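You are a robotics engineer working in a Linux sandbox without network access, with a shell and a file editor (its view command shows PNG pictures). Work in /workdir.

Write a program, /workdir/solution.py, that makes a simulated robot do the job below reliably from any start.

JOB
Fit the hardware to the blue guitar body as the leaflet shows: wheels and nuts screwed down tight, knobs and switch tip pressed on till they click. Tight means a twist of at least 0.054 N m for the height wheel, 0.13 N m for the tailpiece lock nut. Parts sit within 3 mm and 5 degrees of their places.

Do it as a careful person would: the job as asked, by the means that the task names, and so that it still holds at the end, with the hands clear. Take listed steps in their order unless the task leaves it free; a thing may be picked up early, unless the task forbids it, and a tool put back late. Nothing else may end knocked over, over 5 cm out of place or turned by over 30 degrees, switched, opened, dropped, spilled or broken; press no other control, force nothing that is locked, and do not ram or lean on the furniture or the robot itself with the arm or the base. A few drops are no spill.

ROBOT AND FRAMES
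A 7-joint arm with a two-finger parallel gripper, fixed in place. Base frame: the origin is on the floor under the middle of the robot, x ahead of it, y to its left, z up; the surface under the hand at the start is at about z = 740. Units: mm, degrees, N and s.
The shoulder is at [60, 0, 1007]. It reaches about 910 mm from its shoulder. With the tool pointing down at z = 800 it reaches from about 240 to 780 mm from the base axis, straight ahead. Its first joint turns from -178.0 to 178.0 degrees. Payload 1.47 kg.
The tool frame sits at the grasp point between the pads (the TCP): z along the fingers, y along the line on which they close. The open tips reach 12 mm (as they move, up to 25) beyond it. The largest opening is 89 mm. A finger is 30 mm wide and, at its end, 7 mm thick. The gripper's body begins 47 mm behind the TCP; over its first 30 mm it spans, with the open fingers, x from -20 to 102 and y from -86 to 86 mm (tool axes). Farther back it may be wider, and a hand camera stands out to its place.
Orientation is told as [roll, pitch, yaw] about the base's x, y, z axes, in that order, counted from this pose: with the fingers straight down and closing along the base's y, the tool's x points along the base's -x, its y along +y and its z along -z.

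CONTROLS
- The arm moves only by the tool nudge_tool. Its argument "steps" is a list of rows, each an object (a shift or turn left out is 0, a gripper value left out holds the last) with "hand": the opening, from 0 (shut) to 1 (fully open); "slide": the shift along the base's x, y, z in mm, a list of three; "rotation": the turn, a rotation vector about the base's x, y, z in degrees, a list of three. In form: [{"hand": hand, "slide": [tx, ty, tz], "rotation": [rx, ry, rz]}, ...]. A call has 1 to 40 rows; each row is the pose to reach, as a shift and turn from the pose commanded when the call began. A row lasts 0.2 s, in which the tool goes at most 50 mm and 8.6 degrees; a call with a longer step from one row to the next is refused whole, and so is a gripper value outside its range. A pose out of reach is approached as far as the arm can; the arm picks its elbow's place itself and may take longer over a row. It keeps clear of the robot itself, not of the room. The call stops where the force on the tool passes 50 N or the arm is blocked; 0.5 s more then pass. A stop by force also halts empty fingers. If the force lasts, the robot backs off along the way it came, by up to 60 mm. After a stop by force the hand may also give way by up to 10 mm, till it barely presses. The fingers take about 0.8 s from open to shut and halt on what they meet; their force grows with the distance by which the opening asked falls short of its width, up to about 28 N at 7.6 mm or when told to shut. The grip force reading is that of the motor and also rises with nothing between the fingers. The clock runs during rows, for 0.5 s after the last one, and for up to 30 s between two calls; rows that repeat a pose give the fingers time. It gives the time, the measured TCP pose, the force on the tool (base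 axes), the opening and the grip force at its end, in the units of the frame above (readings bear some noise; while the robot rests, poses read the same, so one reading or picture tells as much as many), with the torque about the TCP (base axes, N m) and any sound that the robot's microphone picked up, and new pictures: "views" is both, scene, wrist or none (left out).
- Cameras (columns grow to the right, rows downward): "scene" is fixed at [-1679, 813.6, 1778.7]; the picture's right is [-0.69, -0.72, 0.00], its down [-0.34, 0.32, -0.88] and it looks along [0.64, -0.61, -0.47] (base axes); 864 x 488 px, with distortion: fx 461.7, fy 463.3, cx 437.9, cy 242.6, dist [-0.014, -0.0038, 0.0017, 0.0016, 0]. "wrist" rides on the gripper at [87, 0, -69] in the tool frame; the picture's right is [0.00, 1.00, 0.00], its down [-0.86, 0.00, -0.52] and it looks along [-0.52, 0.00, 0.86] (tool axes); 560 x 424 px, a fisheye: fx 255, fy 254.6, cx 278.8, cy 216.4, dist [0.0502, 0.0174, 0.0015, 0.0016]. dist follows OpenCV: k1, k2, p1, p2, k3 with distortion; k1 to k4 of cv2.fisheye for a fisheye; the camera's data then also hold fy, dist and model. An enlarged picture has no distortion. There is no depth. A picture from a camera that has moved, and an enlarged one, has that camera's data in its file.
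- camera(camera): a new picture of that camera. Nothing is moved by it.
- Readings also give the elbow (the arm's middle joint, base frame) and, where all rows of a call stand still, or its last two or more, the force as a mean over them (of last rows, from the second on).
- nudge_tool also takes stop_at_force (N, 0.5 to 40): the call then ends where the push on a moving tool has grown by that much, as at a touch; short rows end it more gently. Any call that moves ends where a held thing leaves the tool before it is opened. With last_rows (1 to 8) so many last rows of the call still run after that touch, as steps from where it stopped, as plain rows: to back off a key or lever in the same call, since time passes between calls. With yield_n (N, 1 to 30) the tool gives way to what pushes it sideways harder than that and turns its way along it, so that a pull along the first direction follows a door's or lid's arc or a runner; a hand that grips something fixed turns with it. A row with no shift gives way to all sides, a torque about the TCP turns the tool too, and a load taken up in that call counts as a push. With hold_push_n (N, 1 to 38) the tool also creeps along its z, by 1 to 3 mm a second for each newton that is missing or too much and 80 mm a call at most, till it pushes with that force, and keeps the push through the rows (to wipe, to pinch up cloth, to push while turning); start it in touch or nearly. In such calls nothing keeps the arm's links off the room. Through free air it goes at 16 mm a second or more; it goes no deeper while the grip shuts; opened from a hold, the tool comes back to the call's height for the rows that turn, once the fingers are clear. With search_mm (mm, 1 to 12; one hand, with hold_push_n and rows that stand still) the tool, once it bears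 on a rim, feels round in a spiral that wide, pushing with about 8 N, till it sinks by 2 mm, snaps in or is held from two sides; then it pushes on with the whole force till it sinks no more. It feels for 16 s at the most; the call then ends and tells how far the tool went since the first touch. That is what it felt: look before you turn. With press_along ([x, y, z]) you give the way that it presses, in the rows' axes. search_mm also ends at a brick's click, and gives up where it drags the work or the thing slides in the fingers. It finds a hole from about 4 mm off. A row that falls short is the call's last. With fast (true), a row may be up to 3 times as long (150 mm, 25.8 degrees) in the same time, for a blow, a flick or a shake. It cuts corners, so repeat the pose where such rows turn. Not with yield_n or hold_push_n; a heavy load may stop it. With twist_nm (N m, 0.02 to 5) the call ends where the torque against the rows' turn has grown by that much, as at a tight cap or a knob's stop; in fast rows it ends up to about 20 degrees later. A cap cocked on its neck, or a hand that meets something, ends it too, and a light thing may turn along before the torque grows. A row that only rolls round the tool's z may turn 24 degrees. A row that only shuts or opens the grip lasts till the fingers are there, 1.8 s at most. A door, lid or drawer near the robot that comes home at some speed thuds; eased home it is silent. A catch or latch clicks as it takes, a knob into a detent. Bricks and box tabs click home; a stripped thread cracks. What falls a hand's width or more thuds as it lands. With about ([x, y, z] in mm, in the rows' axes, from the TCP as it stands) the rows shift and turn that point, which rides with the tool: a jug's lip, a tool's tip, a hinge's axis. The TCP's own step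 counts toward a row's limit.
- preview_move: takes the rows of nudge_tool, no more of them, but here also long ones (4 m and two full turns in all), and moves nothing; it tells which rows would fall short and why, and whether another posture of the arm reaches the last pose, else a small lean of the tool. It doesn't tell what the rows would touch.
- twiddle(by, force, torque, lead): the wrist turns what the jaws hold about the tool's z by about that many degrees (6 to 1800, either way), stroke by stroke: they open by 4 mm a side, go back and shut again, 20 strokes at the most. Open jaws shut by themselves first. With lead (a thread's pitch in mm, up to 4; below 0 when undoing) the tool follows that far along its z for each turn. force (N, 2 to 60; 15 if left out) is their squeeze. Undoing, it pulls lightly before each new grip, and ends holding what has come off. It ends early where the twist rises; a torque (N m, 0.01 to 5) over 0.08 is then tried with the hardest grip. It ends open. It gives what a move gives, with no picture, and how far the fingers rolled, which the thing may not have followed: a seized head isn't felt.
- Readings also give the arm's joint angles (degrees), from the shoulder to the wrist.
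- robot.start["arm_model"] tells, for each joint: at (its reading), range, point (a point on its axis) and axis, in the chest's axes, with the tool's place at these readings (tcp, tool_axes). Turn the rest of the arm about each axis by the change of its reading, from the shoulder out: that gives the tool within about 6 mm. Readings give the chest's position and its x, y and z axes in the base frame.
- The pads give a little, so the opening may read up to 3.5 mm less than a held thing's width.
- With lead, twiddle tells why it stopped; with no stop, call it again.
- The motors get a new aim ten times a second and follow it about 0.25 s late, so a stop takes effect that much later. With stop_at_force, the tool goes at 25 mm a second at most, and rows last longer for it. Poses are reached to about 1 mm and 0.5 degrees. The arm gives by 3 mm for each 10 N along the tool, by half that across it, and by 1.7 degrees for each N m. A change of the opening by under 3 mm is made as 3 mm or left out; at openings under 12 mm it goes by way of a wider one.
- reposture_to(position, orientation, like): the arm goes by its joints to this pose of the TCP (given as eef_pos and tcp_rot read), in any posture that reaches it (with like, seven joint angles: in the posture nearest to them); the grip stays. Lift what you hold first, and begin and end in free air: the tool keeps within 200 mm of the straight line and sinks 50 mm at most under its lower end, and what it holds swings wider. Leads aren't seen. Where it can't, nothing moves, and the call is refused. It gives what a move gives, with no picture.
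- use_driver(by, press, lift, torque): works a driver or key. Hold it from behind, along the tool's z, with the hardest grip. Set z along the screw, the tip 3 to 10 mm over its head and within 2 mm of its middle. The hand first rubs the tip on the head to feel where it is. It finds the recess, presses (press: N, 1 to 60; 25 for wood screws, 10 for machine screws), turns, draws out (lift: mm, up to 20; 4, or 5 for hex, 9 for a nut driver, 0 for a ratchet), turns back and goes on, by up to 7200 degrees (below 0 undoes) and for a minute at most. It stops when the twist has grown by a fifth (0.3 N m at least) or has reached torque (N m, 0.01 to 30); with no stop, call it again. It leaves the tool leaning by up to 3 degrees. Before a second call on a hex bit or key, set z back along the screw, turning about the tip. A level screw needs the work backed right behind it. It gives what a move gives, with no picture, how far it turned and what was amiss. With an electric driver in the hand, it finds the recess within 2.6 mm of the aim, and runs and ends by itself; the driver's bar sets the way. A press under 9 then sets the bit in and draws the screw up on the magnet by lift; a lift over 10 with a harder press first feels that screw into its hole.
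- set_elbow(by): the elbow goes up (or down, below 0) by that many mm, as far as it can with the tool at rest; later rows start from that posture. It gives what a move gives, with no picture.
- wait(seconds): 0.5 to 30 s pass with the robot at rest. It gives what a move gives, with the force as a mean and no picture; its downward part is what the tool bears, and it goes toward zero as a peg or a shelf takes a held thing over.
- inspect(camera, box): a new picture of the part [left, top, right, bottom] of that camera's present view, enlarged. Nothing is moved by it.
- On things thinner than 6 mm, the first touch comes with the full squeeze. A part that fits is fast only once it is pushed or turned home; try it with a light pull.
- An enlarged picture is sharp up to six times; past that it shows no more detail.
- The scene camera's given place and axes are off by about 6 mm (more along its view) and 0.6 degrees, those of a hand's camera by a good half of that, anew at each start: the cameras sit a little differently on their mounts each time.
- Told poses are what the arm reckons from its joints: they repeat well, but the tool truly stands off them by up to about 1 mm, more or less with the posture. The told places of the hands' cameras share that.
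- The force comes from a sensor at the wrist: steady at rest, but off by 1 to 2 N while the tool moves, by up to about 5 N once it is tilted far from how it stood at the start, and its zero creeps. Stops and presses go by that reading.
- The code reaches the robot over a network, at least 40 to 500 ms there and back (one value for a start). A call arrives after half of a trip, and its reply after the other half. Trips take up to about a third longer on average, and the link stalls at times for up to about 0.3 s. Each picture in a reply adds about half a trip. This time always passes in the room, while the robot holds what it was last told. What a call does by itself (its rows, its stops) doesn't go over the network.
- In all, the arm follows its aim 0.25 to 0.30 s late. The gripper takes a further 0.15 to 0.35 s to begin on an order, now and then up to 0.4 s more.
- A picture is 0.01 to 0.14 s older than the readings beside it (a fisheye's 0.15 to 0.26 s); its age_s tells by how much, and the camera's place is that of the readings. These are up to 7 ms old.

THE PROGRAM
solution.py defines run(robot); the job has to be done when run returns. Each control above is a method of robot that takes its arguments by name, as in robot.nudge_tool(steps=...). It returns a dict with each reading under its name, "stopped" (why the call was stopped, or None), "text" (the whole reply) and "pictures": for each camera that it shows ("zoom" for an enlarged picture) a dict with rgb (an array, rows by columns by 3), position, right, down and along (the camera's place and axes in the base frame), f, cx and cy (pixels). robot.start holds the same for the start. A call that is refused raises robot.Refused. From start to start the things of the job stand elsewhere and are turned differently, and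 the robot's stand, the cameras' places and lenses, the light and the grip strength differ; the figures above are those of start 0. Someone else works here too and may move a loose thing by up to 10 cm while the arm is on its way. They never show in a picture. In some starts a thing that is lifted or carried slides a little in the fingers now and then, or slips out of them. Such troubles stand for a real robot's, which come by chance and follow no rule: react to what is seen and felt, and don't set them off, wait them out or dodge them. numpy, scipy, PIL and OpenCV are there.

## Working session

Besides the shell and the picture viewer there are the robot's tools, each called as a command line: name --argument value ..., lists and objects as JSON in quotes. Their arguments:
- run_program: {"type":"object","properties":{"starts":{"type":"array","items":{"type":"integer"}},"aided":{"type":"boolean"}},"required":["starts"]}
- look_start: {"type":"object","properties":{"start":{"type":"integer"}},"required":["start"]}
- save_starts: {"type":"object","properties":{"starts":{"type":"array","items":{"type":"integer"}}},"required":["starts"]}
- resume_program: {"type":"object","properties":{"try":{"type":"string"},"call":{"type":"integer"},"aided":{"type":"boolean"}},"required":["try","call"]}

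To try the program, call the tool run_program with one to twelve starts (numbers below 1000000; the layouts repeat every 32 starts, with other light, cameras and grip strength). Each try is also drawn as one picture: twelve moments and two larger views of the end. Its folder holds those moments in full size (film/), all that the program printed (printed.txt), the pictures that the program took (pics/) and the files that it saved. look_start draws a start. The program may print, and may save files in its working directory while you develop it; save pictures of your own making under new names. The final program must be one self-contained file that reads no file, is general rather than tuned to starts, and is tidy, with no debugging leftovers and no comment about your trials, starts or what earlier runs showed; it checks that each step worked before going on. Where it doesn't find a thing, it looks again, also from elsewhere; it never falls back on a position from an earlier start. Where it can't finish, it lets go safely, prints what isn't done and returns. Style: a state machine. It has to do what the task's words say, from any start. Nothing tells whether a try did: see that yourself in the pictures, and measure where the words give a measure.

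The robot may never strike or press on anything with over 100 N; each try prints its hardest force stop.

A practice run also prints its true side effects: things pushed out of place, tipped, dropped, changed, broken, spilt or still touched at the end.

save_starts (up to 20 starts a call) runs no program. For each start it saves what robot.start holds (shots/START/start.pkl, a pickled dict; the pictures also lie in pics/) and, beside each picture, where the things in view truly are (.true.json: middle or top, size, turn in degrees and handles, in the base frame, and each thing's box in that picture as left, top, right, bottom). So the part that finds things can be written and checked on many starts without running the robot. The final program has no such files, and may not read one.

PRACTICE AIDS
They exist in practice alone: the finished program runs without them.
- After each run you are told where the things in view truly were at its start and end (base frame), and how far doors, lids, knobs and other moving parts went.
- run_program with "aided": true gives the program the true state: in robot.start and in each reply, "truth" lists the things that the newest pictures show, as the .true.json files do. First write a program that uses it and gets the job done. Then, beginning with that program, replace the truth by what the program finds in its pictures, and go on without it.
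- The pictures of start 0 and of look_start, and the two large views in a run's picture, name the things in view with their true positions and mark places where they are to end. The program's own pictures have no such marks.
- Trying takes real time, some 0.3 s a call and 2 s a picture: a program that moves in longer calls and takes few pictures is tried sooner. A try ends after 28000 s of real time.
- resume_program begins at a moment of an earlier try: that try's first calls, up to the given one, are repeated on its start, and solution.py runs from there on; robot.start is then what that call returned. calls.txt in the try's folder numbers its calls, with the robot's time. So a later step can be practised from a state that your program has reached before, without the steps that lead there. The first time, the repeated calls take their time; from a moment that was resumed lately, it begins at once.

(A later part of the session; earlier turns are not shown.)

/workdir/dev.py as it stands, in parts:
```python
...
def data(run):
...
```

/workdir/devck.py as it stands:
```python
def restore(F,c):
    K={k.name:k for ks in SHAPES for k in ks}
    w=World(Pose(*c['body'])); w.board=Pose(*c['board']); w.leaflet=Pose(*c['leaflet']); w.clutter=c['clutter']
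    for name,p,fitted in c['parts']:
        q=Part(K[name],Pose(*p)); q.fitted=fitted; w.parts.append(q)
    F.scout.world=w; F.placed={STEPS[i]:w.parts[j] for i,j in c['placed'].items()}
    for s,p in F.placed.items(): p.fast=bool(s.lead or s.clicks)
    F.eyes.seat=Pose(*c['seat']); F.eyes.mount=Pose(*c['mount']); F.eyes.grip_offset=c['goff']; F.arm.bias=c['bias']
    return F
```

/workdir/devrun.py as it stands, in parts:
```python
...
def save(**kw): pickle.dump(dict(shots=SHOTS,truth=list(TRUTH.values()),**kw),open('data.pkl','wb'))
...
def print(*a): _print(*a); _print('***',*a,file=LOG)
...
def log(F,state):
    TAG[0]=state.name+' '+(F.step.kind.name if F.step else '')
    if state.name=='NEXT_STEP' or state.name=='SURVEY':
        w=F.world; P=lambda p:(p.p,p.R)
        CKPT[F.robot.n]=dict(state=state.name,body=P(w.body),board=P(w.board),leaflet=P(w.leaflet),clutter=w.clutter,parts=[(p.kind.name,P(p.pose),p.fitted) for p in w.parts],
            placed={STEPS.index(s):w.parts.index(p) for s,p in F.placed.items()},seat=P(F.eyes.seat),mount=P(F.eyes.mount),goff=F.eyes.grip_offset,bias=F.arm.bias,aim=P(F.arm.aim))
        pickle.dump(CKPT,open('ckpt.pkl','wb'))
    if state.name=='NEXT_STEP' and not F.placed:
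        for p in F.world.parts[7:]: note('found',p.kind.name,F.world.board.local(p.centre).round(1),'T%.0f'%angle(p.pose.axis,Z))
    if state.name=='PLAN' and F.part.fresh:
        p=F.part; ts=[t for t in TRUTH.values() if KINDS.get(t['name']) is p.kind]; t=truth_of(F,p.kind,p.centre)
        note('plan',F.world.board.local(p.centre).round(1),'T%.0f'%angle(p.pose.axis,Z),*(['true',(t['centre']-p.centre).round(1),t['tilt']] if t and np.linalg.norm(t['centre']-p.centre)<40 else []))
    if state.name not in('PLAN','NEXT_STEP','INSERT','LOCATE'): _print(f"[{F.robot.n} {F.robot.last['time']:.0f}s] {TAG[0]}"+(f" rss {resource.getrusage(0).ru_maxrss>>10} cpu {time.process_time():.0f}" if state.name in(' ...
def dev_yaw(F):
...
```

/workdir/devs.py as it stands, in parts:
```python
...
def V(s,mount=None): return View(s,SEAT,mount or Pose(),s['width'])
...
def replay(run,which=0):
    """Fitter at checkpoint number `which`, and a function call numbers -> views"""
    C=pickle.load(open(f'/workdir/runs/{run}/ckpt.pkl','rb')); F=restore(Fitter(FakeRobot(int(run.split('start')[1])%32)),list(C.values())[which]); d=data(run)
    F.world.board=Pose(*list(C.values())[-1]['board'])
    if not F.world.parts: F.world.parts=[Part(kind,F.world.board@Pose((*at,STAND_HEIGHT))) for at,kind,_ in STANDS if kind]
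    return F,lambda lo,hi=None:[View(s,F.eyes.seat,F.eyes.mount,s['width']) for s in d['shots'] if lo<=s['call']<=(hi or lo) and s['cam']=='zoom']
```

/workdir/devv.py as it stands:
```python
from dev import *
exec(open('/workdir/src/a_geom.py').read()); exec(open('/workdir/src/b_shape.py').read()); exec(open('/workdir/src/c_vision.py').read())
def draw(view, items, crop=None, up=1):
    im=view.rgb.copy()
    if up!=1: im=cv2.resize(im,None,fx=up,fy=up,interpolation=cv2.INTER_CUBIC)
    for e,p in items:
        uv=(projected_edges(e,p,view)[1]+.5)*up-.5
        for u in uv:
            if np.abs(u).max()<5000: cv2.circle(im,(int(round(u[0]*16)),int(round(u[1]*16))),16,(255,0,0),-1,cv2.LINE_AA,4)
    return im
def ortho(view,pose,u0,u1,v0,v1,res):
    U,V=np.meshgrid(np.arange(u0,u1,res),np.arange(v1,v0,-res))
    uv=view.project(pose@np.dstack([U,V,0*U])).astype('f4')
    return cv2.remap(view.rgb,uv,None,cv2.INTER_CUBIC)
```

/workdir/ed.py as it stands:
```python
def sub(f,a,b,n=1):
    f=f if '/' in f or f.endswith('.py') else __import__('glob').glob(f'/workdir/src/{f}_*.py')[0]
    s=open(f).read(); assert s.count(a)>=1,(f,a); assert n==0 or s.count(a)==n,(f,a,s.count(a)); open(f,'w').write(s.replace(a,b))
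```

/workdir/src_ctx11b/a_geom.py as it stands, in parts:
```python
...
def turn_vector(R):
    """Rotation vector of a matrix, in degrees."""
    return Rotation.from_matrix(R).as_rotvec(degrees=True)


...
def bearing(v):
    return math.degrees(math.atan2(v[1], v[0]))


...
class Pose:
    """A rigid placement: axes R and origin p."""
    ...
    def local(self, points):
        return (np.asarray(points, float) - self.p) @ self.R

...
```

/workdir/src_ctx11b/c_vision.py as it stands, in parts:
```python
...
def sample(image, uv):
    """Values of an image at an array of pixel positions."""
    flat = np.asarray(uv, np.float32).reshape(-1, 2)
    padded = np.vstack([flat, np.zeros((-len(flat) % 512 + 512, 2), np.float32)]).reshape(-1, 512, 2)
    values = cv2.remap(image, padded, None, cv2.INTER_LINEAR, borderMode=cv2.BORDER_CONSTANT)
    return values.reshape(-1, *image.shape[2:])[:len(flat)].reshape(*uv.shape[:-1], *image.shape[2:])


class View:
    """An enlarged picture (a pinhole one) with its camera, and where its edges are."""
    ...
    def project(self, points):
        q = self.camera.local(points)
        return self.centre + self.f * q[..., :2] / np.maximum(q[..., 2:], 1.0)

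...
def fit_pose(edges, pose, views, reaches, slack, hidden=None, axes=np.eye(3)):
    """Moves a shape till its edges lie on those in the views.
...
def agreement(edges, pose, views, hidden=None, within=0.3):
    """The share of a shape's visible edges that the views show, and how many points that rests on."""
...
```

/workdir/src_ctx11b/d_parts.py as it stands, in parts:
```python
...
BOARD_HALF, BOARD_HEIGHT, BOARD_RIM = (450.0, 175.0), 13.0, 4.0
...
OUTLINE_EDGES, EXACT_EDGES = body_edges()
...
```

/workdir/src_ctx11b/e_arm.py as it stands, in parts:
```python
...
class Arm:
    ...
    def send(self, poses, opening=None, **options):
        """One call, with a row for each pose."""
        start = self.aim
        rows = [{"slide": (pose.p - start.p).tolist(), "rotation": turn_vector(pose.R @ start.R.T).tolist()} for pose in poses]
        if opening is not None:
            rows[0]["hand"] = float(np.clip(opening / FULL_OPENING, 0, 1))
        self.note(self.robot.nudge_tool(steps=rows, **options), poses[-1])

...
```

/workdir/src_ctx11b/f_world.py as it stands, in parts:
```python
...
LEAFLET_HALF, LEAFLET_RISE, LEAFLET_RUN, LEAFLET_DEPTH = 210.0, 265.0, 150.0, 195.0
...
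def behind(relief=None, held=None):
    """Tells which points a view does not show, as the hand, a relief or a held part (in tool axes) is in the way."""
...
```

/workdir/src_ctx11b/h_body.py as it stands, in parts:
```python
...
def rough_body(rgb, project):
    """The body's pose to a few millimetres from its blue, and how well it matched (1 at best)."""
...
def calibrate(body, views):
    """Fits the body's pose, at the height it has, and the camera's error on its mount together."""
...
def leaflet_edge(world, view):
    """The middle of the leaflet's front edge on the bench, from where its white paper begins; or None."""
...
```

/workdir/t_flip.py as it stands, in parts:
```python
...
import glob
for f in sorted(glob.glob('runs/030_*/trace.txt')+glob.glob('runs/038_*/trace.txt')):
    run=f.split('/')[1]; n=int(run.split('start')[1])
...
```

```bash
cd /workdir && head -42 runs/043_start236/trace.txt | cut -c1-230 | sed 's/nudge_tool //; s/TRUE_CAMERA/TC/'; cat t_show.py; ./py t_show.py 043_start236 3 41
```

```text
1 1.3 FIND_BODY  (2, 1.0, [0.0, 0.0, 15.7], [-0.0, -0.0, -0.0]) -> [387.4, -253.3, 1070.1] [0.0, -0.1, -0.1] F [0.0, 0.0, 0.0] w 88.8 j [-39, -13, 1, 114, 0, 79, 142] 
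2 7.6 FIND_BODY  (27, None, [19.1, 211.9, -1.2], [-20.8, -0.8, 153.4]) -> [406.2, -41.4, 1069.2] [-3.9, 14.4, 154.2] F [0.2, -0.3, 0.3] w 88.8 j [-2, -38, -3, 138, -4, 65, 22] 
4 10.4 FIND_BODY  (7, None, [83.1, -69.5, -12.9], [-2.1, -15.0, -11.7]) -> [489.9, -111.1, 1055.9] [-10.8, 28.1, 139.7] F [0.4, 0.2, 0.4] w 88.8 j [-8, -28, -5, 140, -8, 38, 29] 
6 13.1 FIND_BODY  (7, None, [-5.2, 91.5, 1.5], [2.5, -0.6, 6.2]) -> [484.5, -19.5, 1058.2] [-13.4, 27.0, 144.6] F [0.2, -0.2, 0.2] w 88.8 j [-3, -32, 1, 143, -4, 40, 33] 
8 19.9 FIND_BODY  (28, None, [116.4, -194.0, 30.3], [35.8, 11.1, -127.0]) -> [601.0, -213.2, 1087.6] [-0.1, 0.1, 17.3] F [0.0, -0.1, 0.2] w 88.8 j [-19, 23, -3, 67, 1, 90, 140] 
10 29.5 TC  (37, 0.22497187851518557, [-222.8, 185.8, -254.1], [0.0, 0.0, 157.7]) -> [378.1, -27.9, 833.2] [0.1, -0.1, 175.0] F [0.4, 0.1, 0.1] w 20.4 j [-6, -16, 1, 158, 0, 38, 0] 
12 34.9 TC  (40, None, [0.0, 0.0, -24.0], [0.0, 0.0, 0.0]) 2.0 -> [378.1, -28.1, 822.5] [0.0, -0.1, 175.0] F [0.0, 0.1, 0.4] w 20.4 j [-6, -14, 1, 158, 0, 35, 0] stopped in row 21: the force on the tool changed
13 36.1 TC  (2, None, [-0.0, 0.2, 11.3], [0.0, -0.0, 0.0]) -> [377.9, -28.1, 833.6] [0.0, 0.0, 175.0] F [0.1, -0.1, -0.1] w 20.4 j [-6, -16, 0, 158, 0, 38, 0] 
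14 37.3 TC  (2, None, [0.0, 0.0, 2.5], [-0.0, -0.0, -0.0]) -> [378.6, -28.0, 836.0] [0.0, -0.1, 175.0] F [0.3, 0.0, 0.0] w 20.4 j [-6, -16, 1, 158, 0, 38, 0] 
15 45.5 TC  (32, 1.0, [79.6, 16.9, 71.2], [0.0, -0.0, 153.4]) -> [458.1, -11.2, 907.4] [-0.1, 0.1, -31.5] F [0.2, -0.1, 0.0] w 88.8 j [15, -10, -16, 137, -3, 52, -147] 
17 49.7 TC  (15, 1.0, [-0.1, 0.1, -40.0], [-0.0, -0.0, -60.0]) -> [457.4, -10.6, 867.2] [-0.1, 0.2, -91.7] F [0.1, -0.1, 0.2] w 88.8 j [10, -5, -12, 140, -1, 45, -89] 
19 53.1 TC  (11, 1.0, [0.1, -0.0, 40.0], [-0.0, 0.0, -60.0]) -> [457.8, -10.6, 907.3] [-0.1, 0.2, -151.5] F [0.4, -0.2, -0.1] w 88.8 j [6, -9, -8, 138, -1, 52, -29] 
21 57.3 TC  (15, 1.0, [-0.0, -0.0, -40.0], [-0.0, 0.0, -60.0]) -> [457.7, -10.8, 867.5] [0.2, 0.1, 148.5] F [0.3, 0.0, 0.1] w 88.8 j [2, -5, -3, 140, -1, 45, 31] 
23 61.5 TC  (15, 1.0, [-0.0, -0.0, 40.0], [0.0, -0.0, -60.0]) -> [457.3, -11.0, 906.9] [-0.1, 0.1, 88.5] F [0.2, -0.3, 0.0] w 88.8 j [-2, -9, 1, 138, 0, 52, 90] 
25 65.9 TC  (15, 1.0, [0.1, 0.0, -39.9], [0.0, 0.0, -60.0]) -> [457.9, -10.8, 867.6] [0.0, 0.0, 28.6] F [0.2, -0.2, 0.0] w 88.8 j [-7, -5, 5, 140, 1, 45, 149] 
27 68.7 TC  (8, 1.0, [-61.8, -151.4, -0.0], [0.0, -0.0, -24.3]) -> [395.5, -161.9, 867.5] [-0.2, -0.2, 4.4] F [0.2, 0.0, 0.0] w 88.8 j [-19, -10, -6, 146, -2, 44, 151] 
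29 72.1 TC  (11, 1.0, [0.1, -0.1, 40.0], [0.0, 0.1, 60.0]) -> [395.8, -162.1, 907.5] [-0.2, 0.0, 63.9] F [0.1, 0.1, -0.2] w 88.8 j [-14, -15, -12, 142, -4, 52, 93] 
31 76.3 TC  (15, 1.0, [0.0, -0.0, -40.0], [-0.0, 0.0, 60.1]) -> [395.7, -162.1, 867.2] [0.2, -0.1, 124.2] F [0.2, 0.1, -0.1] w 88.8 j [-7, -10, -19, 145, -5, 45, 34] 
33 80.4 TC  (15, 1.0, [0.0, -0.0, 40.0], [0.0, -0.0, 60.0]) -> [396.0, -162.4, 907.5] [0.0, 0.2, -175.8] F [0.2, -0.2, -0.1] w 88.8 j [2, -16, -26, 142, -9, 52, -23] 
34 81.5 TC  set_elbow 300 -> [396.0, -162.4, 907.4] [0.0, 0.2, -175.8] F [0.1, 0.1, 0.0] w 88.8 j [2, -16, -26, 142, -9, 52, -23] 
36 85.7 TC  (15, 1.0, [-0.0, 0.1, -40.0], [-0.0, 0.1, 60.0]) -> [395.4, -161.7, 867.7] [0.0, 0.0, -115.8] F [0.4, 0.0, 0.0] w 88.8 j [9, -12, -35, 145, -10, 45, -82] 
37 86.8 TC  set_elbow 300 -> [395.4, -161.7, 867.8] [0.0, 0.0, -115.8] F [0.3, -0.1, 0.0] w 88.8 j [9, -12, -35, 145, -10, 45, -82] 
39 91.0 TC  (15, 1.0, [0.2, -0.2, 39.9], [-0.0, -0.0, 60.0]) -> [396.2, -161.7, 907.4] [0.0, -0.1, -55.5] F [0.4, -0.1, -0.1] w 88.8 j [17, -19, -41, 142, -15, 54, -138] 
40 92.4 TC  set_elbow 300 -> [396.2, -161.8, 907.2] [-0.1, -0.1, -55.6] F [0.5, -0.1, 0.0] w 88.8 j [2, -16, -27, 142, -9, 52, -143] 
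42 94.8 RECOVER  set_elbow 300 -> [396.2, -161.8, 907.3] [0.0, -0.1, -55.6] F [0.4, -0.2, -0.2] w 88.8 j [2, -16, -27, 142, -9, 52, -143] 
43 97.0 FIND_BODY  (6, None, [0.1, 0.2, 182.6], [-0.0, -0.0, 0.1]) -> [396.4, -161.4, 1090.0] [0.0, -0.2, -55.5] F [0.2, -0.2, -0.2] w 88.8 j [3, -22, -23, 117, -9, 84, -142] 
44 101.4 FIND_BODY  (18, None, [4.4, 162.1, 0.0], [0.1, -0.1, -124.4]) -> [401.1, 0.3, 1090.1] [0.1, 0.0, 179.8] F [0.2, -0.2, 0.0] w 88.8 j [-14, -27, 11, 122, 5, 85, -5] 
46 103.1 FIND_BODY  (2, 1.0, [0.3, -0.0, 0.1], [-0.1, 0.0, -0.2]) -> [401.1, 0.1, 1090.1] [0.0, 0.0, 179.9] F [0.1, -0.3, -0.1] w 88.8 j [-14, -27, 11, 122, 5, 85, -5] 
47 105.3 FIND_BODY  (7, None, [-5.6, -51.4, -22.0], [-1.1, -15.0, -8.6]) -> [395.4, -51.1, 1067.9] [0.2, 14.9, 171.1] F [0.4, 0.1, 0.0] w 88.8 j [-17, -40, 6, 139, 5, 66, -4] 
49 108.2 FIND_BODY  (7, None, [82.1, -89.8, -14.7], [-3.4, -14.6, -10.3]) -> [477.3, -140.9, 1053.3] [-0.2, 29.7, 160.8] F [0.5, -0.2, 0.1] w 88.8 j [-23, -29, 4, 141, 3, 38, -2] 
51 110.7 FIND_BODY  (6, None, [-1.4, 82.7, 0.0], [0.0, -0.1, 10.7]) -> [475.9, -57.7, 1053.2] [-0.1, 30.2, 171.4] F [0.3, -0.3, 0.3] w 88.8 j [-15, -34, 7, 145, 6, 39, -4] 
53 113.5 FIND_BODY  (8, None, [4.2, -166.1, 0.0], [0.2, -0.0, -20.5]) -> [480.1, -225.1, 1053.7] [-0.6, 29.9, 150.6] F [0.4, -0.1, 0.0] w 88.8 j [-28, -21, 0, 135, 0, 36, 1] 
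55 118.6 TC  (14, 0.22497187851518557, [-98.8, 195.4, -220.1], [8.5, 29.0, 23.4]) -> [381.8, -29.0, 833.4] [0.0, 0.1, 174.7] F [-0.1, -0.3, 0.1] w 20.0 j [-16, -15, 12, 157, 5, 38, -4] 
57 123.7 TC  (40, None, [0.0, 0.0, -24.0], [0.0, 0.0, 0.0]) 2.0 -> [381.8, -29.1, 822.5] [0.0, 0.1, 174.6] F [0.2, 0.0, 0.5] w 20.0 j [-16, -13, 12, 158, 5, 35, -3] stopped in row 20: the force on the tool chan
58 124.9 TC  (2, None, [-0.1, -0.0, 10.9], [0.0, 0.0, 0.0]) -> [381.0, -29.3, 833.3] [0.0, 0.2, 174.6] F [0.3, -0.1, 0.0] w 20.0 j [-16, -15, 11, 157, 5, 38, -4] 
59 126.1 TC  (2, None, [0.0, 0.0, 2.6], [-0.0, -0.0, -0.0]) -> [381.7, -29.1, 835.6] [0.0, 0.1, 174.6] F [0.0, 0.2, 0.0] w 20.0 j [-16, -16, 11, 157, 5, 38, -4] 
60 134.3 TC  (32, 1.0, [80.1, 14.7, 71.5], [-0.1, 0.0, 153.2]) -> [461.3, -14.9, 906.9] [0.1, -0.1, -32.2] F [0.0, 0.0, -0.1] w 88.8 j [3, -9, -5, 137, -1, 52, -149] 
62 137.7 TC  (11, 1.0, [0.0, 0.1, -39.9], [0.0, 0.0, -60.0]) -> [461.6, -14.1, 867.6] [-0.1, 0.0, -91.9] F [0.1, 0.0, 0.1] w 88.8 j [0, -4, -2, 140, 0, 45, -90] 
64 141.9 TC  (15, 1.0, [-0.0, -0.1, 40.0], [-0.0, -0.0, -60.0]) -> [461.4, -14.5, 907.7] [0.0, 0.2, -152.0] F [0.2, 0.2, -0.2] w 88.8 j [-3, -9, 1, 137, 0, 52, -30] 
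66 146.2 TC  (15, 1.0, [0.0, 0.0, -40.1], [0.0, 0.0, -60.0]) -> [461.6, -14.0, 867.6] [-0.1, -0.2, 148.1] F [-0.1, -0.1, 0.1] w 88.8 j [-7, -4, 5, 140, 1, 45, 29] 
68 150.4 TC  (15, 1.0, [-0.0, -0.1, 40.0], [-0.0, -0.0, -60.0]) -> [462.1, -14.2, 907.4] [-0.1, -0.2, 87.9] F [0.4, -0.1, 0.0] w 88.8 j [-10, -9, 8, 137, 2, 52, 89] 
70 153.9 TC  (11, 1.0, [-0.1, -0.0, -40.0], [-0.0, 0.0, -60.0]) -> [461.0, -14.1, 867.2] [0.2, -0.1, 27.9] F [0.0, -0.2, 0.0] w 88.8 j [-14, -4, 12, 140, 2, 45, 149] 
from devs import *
import sys
# t_show.py run lo hi [run lo hi ...] : pictures taken in calls lo..hi
a=sys.argv[1:]; ims=[]; lab=[]
for run,lo,hi in zip(a[::3],a[1::3],a[2::3]):
    for s in data(run)['shots']:
        if int(lo)<=s['call']<=int(hi): ims.append(s['rgb']); lab.append(f"{run[-3:]} {s['call']} {s['tag']}")
n=len(ims); cols=3 if n<=6 else 4 if n<=12 else 6
montage(ims,cols,'/tmp/o.png',min(1,1200/560/cols),lab); print(n)
17
```

View /tmp/o.png

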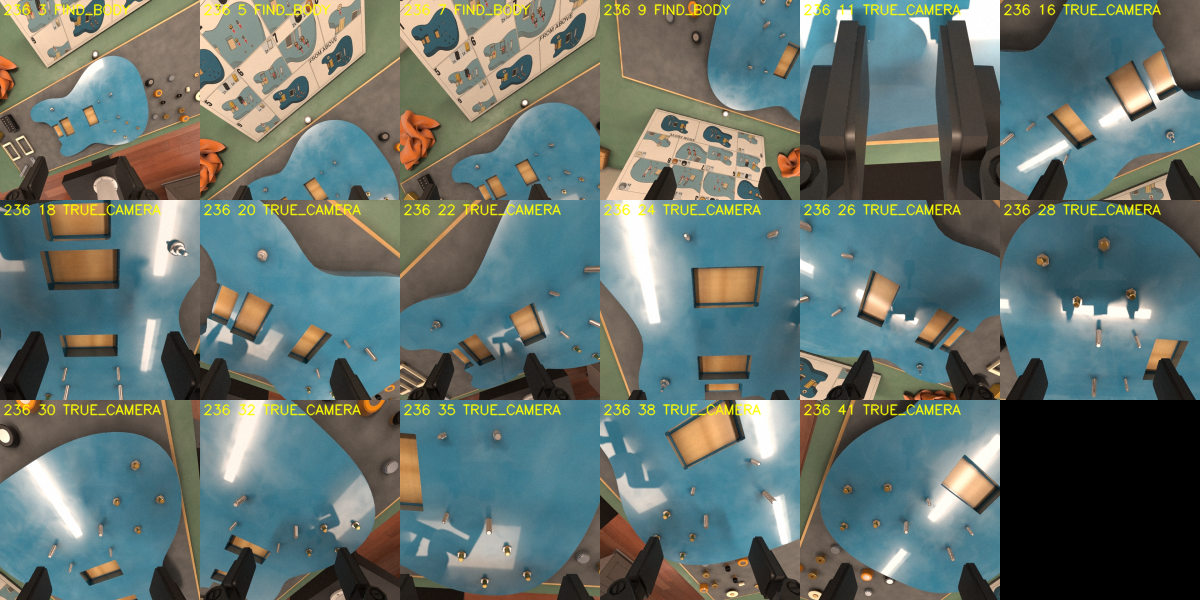

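```bash
cd /workdir && cat > t_236.py <<'E'
from devs import *
F,views=replay('043_start236'); w=F.world
print('leaflet',w.board.local(w.leaflet.p),bearing(w.board.R.T@w.leaflet.R[:,0]), 'body',w.body.p,bearing(w.body.R[:,0]),'mount',F.eyes.mount.p,turn_vector(F.eyes.mount.R))
d=data('043_start236')
for c in (3,48):
    v=[V(s) for s in d['shots'] if s['call']==c][0]
    b,m=rough_body(v.rgb,v.project); b2=fit_pose(OUTLINE_EDGES,b,[v],(10,10,6,6,3,3),(20,20,1,.05,.05,5),behind()); print(c,m,b.p,bearing(b.R[:,0]),b2.p,bearing(b2.R[:,0]))
    vs=[V(s) for s in d['shots'] if (16<=s['call']<=41 if c==3 else 61<=s['call']<=86)]
    body=Pose([*b2.p[:2],w.body.p[2]],b2.R)
    for it in range(2):
        body,mount=calibrate(body,vs); print('  ',len(vs),body.p,bearing(body.R[:,0]),mount.p,turn_vector(mount.R),agreement(EXACT_EDGES,body,vs,behind())[0])
        for v in vs: v.camera=v.told
ims=[]
for s in d['shots']:
    if s['call'] in (5,7,9,50,52,54) or 86<s['call']<=91:
        view=V(s); print(s['call'],leaflet_edge(w,view))
        u, v = np.arange(-400, 560, 2.0), np.arange(178, 330, 1.0)
        grid = w.board @ np.dstack([*np.meshgrid(u, v), np.full((len(v), len(u)), -BOARD_HEIGHT)])
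        colour=sample(view.rgb, view.project(grid)); ims.append(colour); colour=colour.astype(float)
        bench = np.median(colour[:20][colour[:20].max(-1) > 0], 0); print('  bench',bench,colour[60:80,200:260].reshape(-1,3).max(0))
        paper = (colour.min(-1) > 1.3 * bench.min()) & (np.ptp(colour / bench.mean(), axis=-1) < 0.25 * colour.mean(-1) / bench.mean())
        ims[-1]=np.hstack([ims[-1],np.dstack([paper*255]*3).astype(np.uint8)])
Image.fromarray(np.vstack(ims[:4])).save('/tmp/o.png')
E
grep -q "^from PIL" dev.py || sed -i '1a from PIL import Image' t_236.py; ./py t_236.py
```

```text
leaflet [ 90.12 199.67 -13.  ] -0.028226095464010413 body [435.58 -65.46 797.41] -90.15588220473016 mount [-0.24 -3.43 -8.53] [-0.34 -0.2   0.02]
3 0.5969154607768469 [435. -60. 797.] -87.00000000027302 [433.78 -61.37 796.67] -88.76893900602767
   12 [435.51 -65.33 797.41] -90.01368897110706 [ 0.35 -2.9  -7.99] [-0.25 -0.31  0.07] 0.5546627503573772
   12 [435.57 -65.29 797.41] -90.13465969958746 [-0.36 -3.54 -8.63] [-0.38 -0.15  0.03] 0.7010352241136744
48 0.5472947408248203 [215. -35. 797.] -81.00000000027903 [216.23 -32.6  797.03] -80.10483964693096
   12 [208.48 -29.65 797.41] -78.43119712038967 [-1.42  1.33 -0.29] [-0.08 -0.05  0.01] 0.039865487743900876
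   12 [197.68 -22.33 797.41] -78.72951264883933 [-0.01  0.   -0.01] [-0. -0.  0.] 0.021164952032409454
5 None
  bench [129. 136. 102.] [233. 205. 182.]
7 None
  bench [118. 124.  93.] [218. 194. 169.]
9 None
  bench [125. 131.  97.] [226. 195. 170.]
50 None
  bench [122. 116.  95.] [215. 187. 162.]
52 None
  bench [131. 134. 103.] [217. 193. 168.]
54 None
  bench [65. 59. 54.] [102. 133. 145.]
87 None
  bench [114. 104.  89.] [215. 190. 166.]
89 None
  bench [127. 123. 100.] [220. 188. 160.]
91 None
  bench [ 72.  115.  129.5] [179. 161. 147.]
```

View /tmp/o.png

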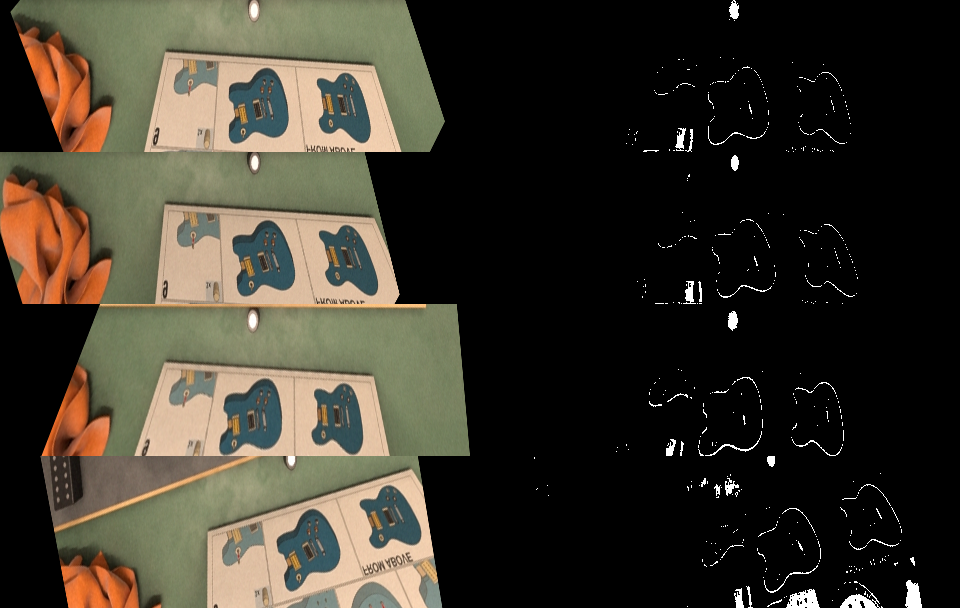

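```bash
cd /workdir && cat dev.py | head -40; cat > t_leaf.py <<'E'
from devs import *
import glob
old=leaflet_edge
src=open('src/h_body.py').read()
new_src=re.sub(r'    paper = \(colour.min.*\n','    red, green, blue = np.moveaxis(colour / (bench + 1), -1, 0)\n    paper = (np.minimum(red, blue) > 1.3) & (red + blue > 2.15 * green) & (green > 1.05)\n',src,1)
G=dict(globals()); exec(new_src,G); new=G['leaflet_edge']
for r in sorted(glob.glob('runs/043_*')+glob.glob('runs/038_*')+glob.glob('runs/030_*')):
    run=r[5:]; F,views=replay(run); w=F.world; d=data(run)
    first=min(s['call'] for s in d['shots'] if s['tag'].startswith('TRUE'))
    S=[s for s in d['shots'] if s['tag'].startswith('FIND') and s['call']<first and s['cam']=='zoom'][1:]
    if '236' not in run: S+=[s for s in d['shots'] if s['tag'].startswith('TRUE')][13:]
    out=[]
    for s in S:
        v=View(s,F.eyes.seat,F.eyes.mount,s['width']); f=lambda l: '-' if l is None else '%.0f,%.0f,%.1f'%(*w.board.local(l.p)[:2],bearing(w.board.R.T@l.R[:,0]))
        out.append(f(old(w,v))+' / '+f(new(w,v)))
    print(run,int(run.split('start')[1])%32,' | '.join(out))
E
export OMP_NUM_THREADS=1 OPENBLAS_NUM_THREADS=1; ./py t_leaf.py
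```

```text
import numpy as np, json, glob, cv2, os
from PIL import Image
def load(path):
    d=json.load(open(path.replace('.png','.json')))
    d={k:(np.array(v) if isinstance(v,list) else v) for k,v in d.items()}
    d['rgb']=np.array(Image.open(path).convert('RGB'))
    return d
def montage(imgs,cols,out,scale=1.0,labels=None):
    imgs=[np.ascontiguousarray(i) for i in imgs]
    h=max(i.shape[0] for i in imgs); w=max(i.shape[1] for i in imgs)
    rows=(len(imgs)+cols-1)//cols
    M=np.zeros((rows*h,cols*w,3),np.uint8)
    for k,i in enumerate(imgs):
        if i.ndim==2: i=np.dstack([i]*3)
        M[k//cols*h:k//cols*h+i.shape[0],k%cols*w:k%cols*w+i.shape[1]]=i
    if scale!=1: M=cv2.resize(M,None,fx=scale,fy=scale,interpolation=cv2.INTER_AREA)
    if labels:
        for k,l in enumerate(labels):
            cv2.putText(M,str(l),(int(k%cols*w*scale)+3,int(k//cols*h*scale)+14),0,0.45,(255,255,0),1,cv2.LINE_AA)
    Image.fromarray(M).save(out)
import pickle
def data(run):
    f=sorted(glob.glob(f'/workdir/runs/{run}/data.pkl' if 'start' in run else f'/workdir/runs/{run}*/data.pkl'))[-1]
    d=pickle.load(open(f,'rb'))
    fs=sorted((p for p in glob.glob(os.path.dirname(f)+'/pics/*.png') if 'scene' not in p and ('zoom' in p or os.path.basename(p).startswith('000') or int(os.path.basename(f.split('/runs/')[1][:3]))<30)),key=lambda f:int(os.path.basename(f).split('_')[0]))
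    class Lazy(dict):
        def __getitem__(s,k): return np.array(Image.open(dict.__getitem__(s,'file')).convert('RGB')) if k=='rgb' else dict.__getitem__(s,k)
    if d['shots'][0]['rgb'] is None: d['shots']=[Lazy(s,file=p) for s,p in zip(d['shots'],fs)]
    else:
        for s in d['shots']: s['rgb']=cv2.imdecode(s['rgb'],1)
    return d
030_start160 0 93,242,1.5 / 93,242,1.5 | 94,242,1.6 / 94,242,1.6
030_start161 1 - / 96,240,-0.7 | - / 98,240,-0.8 | - / 94,239,-0.7 | - / 96,240,-0.7 | - / 98,240,-0.8 | - / 94,239,-0.8
030_start162 2 132,237,2.0 / 132,237,2.0 | 133,237,2.0 / 133,237,2.0
030_start163 3 123,212,1.5 / 124,212,1.5 | 124,212,1.5 / 124,212,1.5
030_start165 5 54,241,-0.3 / 54,241,-0.3 | 54,242,-0.3 / 54,242,-0.3
030_start166 6 90,232,-2.0 / 90,232,-2.0 | 91,232,-2.0 / 90,232,-2.0
030_start169 9 82,239,4.4 / 83,240,4.5 | 83,239,4.3 / 83,239,4.3
030_start170 10 84,230,-3.1 / 84,230,-3.2 | 82,229,-3.1 / 80,229,-3.1
030_start171 11 48,236,0.8 / 48,236,0.8 | 48,235,0.8 / 48,236,0.8
030_start173 13 59,200,-1.3 / 59,200,-1.2 | 59,200,-1.2 / 58,201,-1.2
030_start174 14 138,243,-3.6 / 136,245,-4.5 | 121,244,-3.9 / - | 135,244,-3.8 / - | 138,243,-3.8 / -
030_start175 15 102,237,-0.2 / 103,237,-0.2 | 103,237,-0.2 / 103,237,-0.2
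038_start192 0 92,240,1.5 / 91,240,1.5 | 92,239,1.6 / 92,239,1.6
038_start193 1 96,239,-0.8 / 96,239,-0.8 | 95,239,-0.8 / 96,239,-0.8
038_start195 3 - / 126,212,1.5 | - / 128,212,1.5 | - / 124,212,1.5 | - / 126,212,1.5 | - / 128,212,1.5 | - / 124,212,1.4
038_start196 4 - / - | - / - | - / - | - / - | 97,231,-0.1 / 116,231,-0.2
038_start197 5 54,241,-0.3 / 54,241,-0.3 | 56,241,-0.3 / 56,241,-0.3
038_start198 6 90,234,-1.9 / 90,234,-1.9 | 90,233,-2.0 / 90,234,-2.0
038_start199 7 100,244,3.4 / 101,245,3.3 | 95,245,3.0 / 45,242,2.3
038_start200 8 85,218,-4.4 / 83,218,-4.5 | 85,218,-4.4 / 86,218,-4.4
038_start201 9 88,240,4.4 / 85,240,4.4 | 85,239,4.4 / 84,239,4.3
038_start204 12 140,241,1.7 / 140,241,1.7 | 140,241,1.7 / 140,241,1.7
038_start205 13 41,201,-1.2 / 41,201,-1.2 | 44,200,-1.2 / 40,201,-1.2
038_start206 14 88,242,-3.7 / 75,243,-3.8 | 88,242,-3.7 / 88,242,-3.7/workdir/t_leaf.py:5: DeprecationWarning: 'count' is passed as positional argument
  new_src=re.sub(r'    paper = \(colour.min.*\n','    red, green, blue = np.moveaxis(colour / (bench + 1), -1, 0)\n    paper = (np.minimum(red, blue) > 1.3) & (red + blue > 2.15 * green) & (green > 1.05)\n',src,1)
Traceback (most recent call last):
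  File "/workdir/t_leaf.py", line 8, in <module>
    run=r[5:]; F,views=replay(run); w=F.world; d=data(run)
                       ~~~~~~^^^^^
  File "/workdir/devs.py", line 22, in replay
    C=pickle.load(open(f'/workdir/runs/{run}/ckpt.pkl','rb')); F=restore(Fitter(FakeRobot(int(run.split('start')[1])%32)),list(C.values())[which]); d=data(run)
                                                                                ~~~~~~~~~^^^^^^^^^^^^^^^^^^^^^^^^^^^^^^^
  File "/workdir/devs.py", line 10, in __init__
    def __init__(s,n): s.start=pickle.load(open(f'/workdir/shots/{n}/start.pkl','rb'))
                                           ~~~~^^^^^^^^^^^^^^^^^^^^^^^^^^^^^^^^^^^^^^
FileNotFoundError: [Errno 2] No such file or directory: '/workdir/shots/16/start.pkl'
```

save_starts --starts '[16,17,18,19,20,21]'

```text
shots/16: start.pkl, pics/000_scene.true.json, pics/000_wrist.true.json
shots/17: start.pkl, pics/000_scene.true.json, pics/000_wrist.true.json
shots/18: start.pkl, pics/000_scene.true.json, pics/000_wrist.true.json
shots/19: start.pkl, pics/000_scene.true.json, pics/000_wrist.true.json
shots/20: start.pkl, pics/000_scene.true.json, pics/000_wrist.true.json
shots/21: start.pkl, pics/000_scene.true.json, pics/000_wrist.true.json
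```

```bash
cd /workdir && cat > t_leaf2.py <<'E'
from devs import *
ims=[]
for run,k in (('038_start196',0),('038_start196',1),('030_start174',2),('038_start199',1),('038_start206',0)):
    F,views=replay(run); w=F.world; d=data(run)
    first=min(s['call'] for s in d['shots'] if s['tag'].startswith('TRUE'))
    S=[s for s in d['shots'] if s['tag'].startswith('FIND') and s['call']<first and s['cam']=='zoom'][1:]+[s for s in d['shots'] if s['tag'].startswith('TRUE')][13:]
    s=S[k]; view=View(s,F.eyes.seat,F.eyes.mount,s['width'])
    u, v = np.arange(-400, 560, 2.0), np.arange(178, 330, 1.0)
    grid = w.board @ np.dstack([*np.meshgrid(u, v), np.full((len(v), len(u)), -BOARD_HEIGHT)])
    colour=sample(view.rgb, view.project(grid)); im=colour; colour=colour.astype(float)
    bench = np.median(colour[:20][colour[:20].max(-1) > 0], 0); print(run,'bench',bench,colour[75:90,200:260].reshape(-1,3).max(0))
    paper = (colour.min(-1) > 1.3 * bench.min()) & (np.ptp(colour / bench.mean(), axis=-1) < 0.25 * colour.mean(-1) / bench.mean())
    red, green, blue = np.moveaxis(colour / (bench + 1), -1, 0)
    new = (np.minimum(red, blue) > 1.3) & (red + blue > 2.15 * green) & (green > 1.05)
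    ims.append(np.hstack([im,np.dstack([paper*255,new*255,new*0]).astype(np.uint8)]))
Image.fromarray(np.vstack(ims)).save('/tmp/o.png')
E
./py t_leaf2.py
```

```text
038_start196 bench [126. 143. 116.] [220. 210. 192.]
038_start196 bench [123. 141. 114.] [223. 214. 196.]
030_start174 bench [136. 160. 144.] [219. 215. 208.]
038_start199 bench [110. 125. 100.] [185. 180. 164.]
038_start206 bench [84. 98. 82.] [218. 207. 198.]
```

View /tmp/o.png

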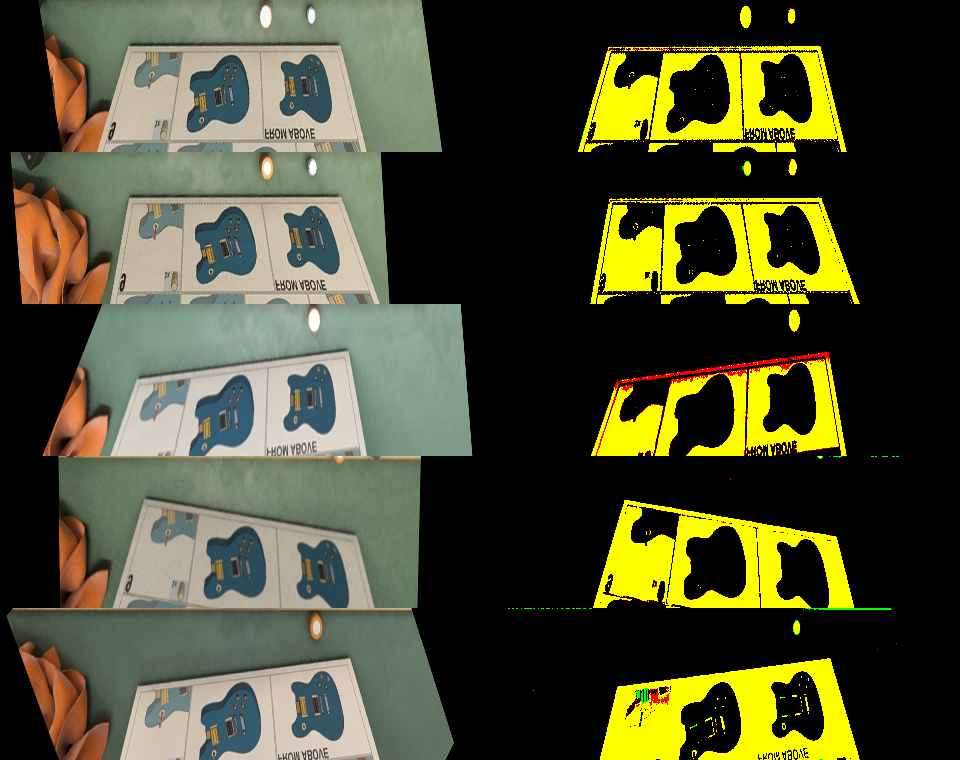

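```bash
cd /workdir && cat > e6.py <<'E'
from ed import sub
sub('h','''    paper = (colour.min(-1) > 1.3 * bench.min()) & (np.ptp(colour / bench.mean(), axis=-1) < 0.25 * colour.mean(-1) / bench.mean())
    paper = cv2.morphologyEx(paper.astype(np.uint8), cv2.MORPH_OPEN, np.ones((3, 21), np.uint8))
''','''    red, green, blue = np.moveaxis(cv2.blur(colour, (3, 1)) / (bench + 1), -1, 0)
    paper = ((blue > 1.0) & (red > 1.1) & (red + blue > 2.14 * green)).astype(np.uint8)
    for operation, size in ((cv2.MORPH_CLOSE, (5, 3)), (cv2.MORPH_OPEN, (5, 21))):
        paper = cv2.morphologyEx(paper, operation, np.ones(size, np.uint8), borderValue=0)
''')
sub('h','from where its white paper begins','from where its paper begins on the green mat')
sub('h','''    if best.sum() < 100:
''','''    if best.sum() < 100 or abs(np.ptp(front[best, 0]) - 2 * LEAFLET_HALF) > 30:
''')
E
./py e6.py; cat > t_leaf.py <<'E'
from devs import *
import glob
for r in sorted(glob.glob('runs/043_*')+glob.glob('runs/038_*')+glob.glob('runs/030_*')+glob.glob('runs/02[89]_*'),key=lambda r:int(r.split('start')[1])%32):
    run=r[5:]
    try: F,views=replay(run); w=F.world; d=data(run); first=min(s['call'] for s in d['shots'] if s['tag'].startswith('TRUE'))
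    except Exception as e: continue
    S=[s for s in d['shots'] if s['tag'].startswith('FIND') and s['call']<first and s['cam']=='zoom'][1:]
    if '236' not in run: S+=[s for s in d['shots'] if s['tag'].startswith('TRUE')][13:]
    out=[]
    for s in S:
        v=View(s,F.eyes.seat,F.eyes.mount,s['width']); f=lambda l: '-' if l is None else '%.0f,%.0f,%.1f'%(*w.board.local(l.p)[:2],bearing(w.board.R.T@l.R[:,0]))
        out.append(f(leaflet_edge(w,v)))
    print(run,int(run.split('start')[1])%32,' | '.join(out))
E
export OMP_NUM_THREADS=1 OPENBLAS_NUM_THREADS=1; ./py t_leaf.py
```

```text
038_start192 0 92,239,1.6 | 91,239,1.5
030_start160 0 94,241,1.5 | 94,241,1.5
029_start128 0 95,238,1.5 | 95,237,1.4
038_start193 1 95,239,-0.8 | 97,239,-0.7
030_start161 1 95,239,-0.7 | 99,239,-0.7 | 95,239,-0.7 | 95,239,-0.7 | 99,239,-0.7 | 95,239,-0.8
029_start129 1 95,240,-0.7 | 95,240,-0.7
043_start226 2 134,236,2.1 | 133,236,2.0
030_start162 2 131,237,2.1 | 131,237,2.0
038_start195 3 127,211,1.4 | 127,211,1.4 | 125,211,1.5 | 127,212,1.5 | 128,211,1.4 | 123,212,1.4
030_start163 3 125,211,1.5 | 125,212,1.5
029_start131 3 127,211,1.5 | 127,211,1.4
038_start196 4 68,224,-0.0 | 71,224,-0.2 | 68,224,-0.0 | 71,224,-0.1 | 67,224,-0.1
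038_start197 5 55,241,-0.3 | 55,241,-0.3
030_start165 5 53,241,-0.3 | 54,241,-0.3
029_start133 5 57,241,-0.3 | 57,241,-0.3
043_start230 6 89,232,-2.0 | 89,232,-2.1
038_start198 6 89,233,-2.0 | 89,233,-1.9
030_start166 6 90,232,-1.9 | 89,232,-1.9
029_start134 6 89,232,-2.0 | 89,231,-2.0
038_start199 7 100,240,4.7 | 99,240,4.8
038_start200 8 83,217,-4.5 | 84,217,-4.5
029_start136 8 - | - | - | - | -
043_start233 9 82,240,4.4 | 84,240,4.4
038_start201 9 84,239,4.4 | 84,238,4.3
030_start169 9 82,239,4.4 | 83,239,4.3
029_start137 9 84,240,4.4 | 86,241,4.3
043_start234 10 85,230,-3.1 | 85,230,-3.1
030_start170 10 84,230,-3.2 | 86,229,-3.2
030_start171 11 49,236,0.8 | 48,235,0.8
029_start139 11 53,236,0.8 | 54,236,0.8
043_start236 12 140,241,1.7 | 141,241,1.7 | 139,242,1.8
038_start204 12 139,241,1.7 | 139,241,1.7
038_start205 13 58,200,-1.2 | 55,200,-1.2
030_start173 13 58,199,-1.2 | 58,200,-1.2
029_start141 13 58,200,-1.2 | 57,200,-1.2
043_start238 14 85,240,-3.8 | 87,240,-3.7
038_start206 14 87,242,-3.8 | 87,242,-3.7
030_start174 14 - | - | - | -
029_start142 14 - | -
030_start175 15 103,236,-0.2 | 103,236,-0.2
029_start143 15 104,236,-0.1 | 102,236,-0.1
043_start16 16 48,210,-0.2 | 48,210,0.0
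043_start17 17 38,237,-6.4 | 38,237,-6.4
043_start18 18 91,229,-7.0 | 91,229,-7.1
043_start19 19 144,226,1.2 | 145,226,1.2
043_start20 20 50,237,3.4 | 50,237,3.4
043_start21 21 119,235,0.2 | 120,235,0.2
```

```bash
cd /workdir && cat > t_leaf2.py <<'E'
from devs import *
ims=[]
for run,k in (('029_start136',0),('029_start136',3),('030_start174',0),('030_start174',2),('029_start142',0)):
    F,views=replay(run); w=F.world; d=data(run)
    first=min(s['call'] for s in d['shots'] if s['tag'].startswith('TRUE'))
    S=[s for s in d['shots'] if s['tag'].startswith('FIND') and s['call']<first and s['cam']=='zoom'][1:]+[s for s in d['shots'] if s['tag'].startswith('TRUE')][13:]
    s=S[k]; view=View(s,F.eyes.seat,F.eyes.mount,s['width'])
    u, v = np.arange(-400, 560, 2.0), np.arange(178, 330, 1.0)
    grid = w.board @ np.dstack([*np.meshgrid(u, v), np.full((len(v), len(u)), -BOARD_HEIGHT)])
    colour=sample(view.rgb, view.project(grid)); im=colour; colour=colour.astype(float)
    bench = np.median(colour[:20][colour[:20].max(-1) > 0], 0); print(run,'bench',bench,np.median(colour[85:95,140:160].reshape(-1,3),0),np.median(colour[100:120,90:110].reshape(-1,3),0))
    red, green, blue = np.moveaxis(cv2.blur(colour, (3, 1)) / (bench + 1), -1, 0)
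    ims.append(np.hstack([im,np.dstack([((blue>1)&(red>1.1))*255,(red + blue > 2.14 * green)*255,red*0]).astype(np.uint8)]))
Image.fromarray(np.vstack(ims)).save('/tmp/o.png')
E
./py t_leaf2.py
```

```text
029_start136 bench [127. 145. 122.] [110. 130. 132.] [54.  56.5 41.5]
029_start136 bench [123. 141. 118.] [147.  145.  135.5] [51. 52. 39.]
030_start174 bench [125. 147. 132.] [190. 184. 175.] [58.  61.  48.5]
030_start174 bench [136. 160. 144.] [195.5 193.5 186. ] [69. 72. 59.]
029_start142 bench [136. 160. 140.] [213.  206.5 194. ] [61.  64.5 49.5]
```

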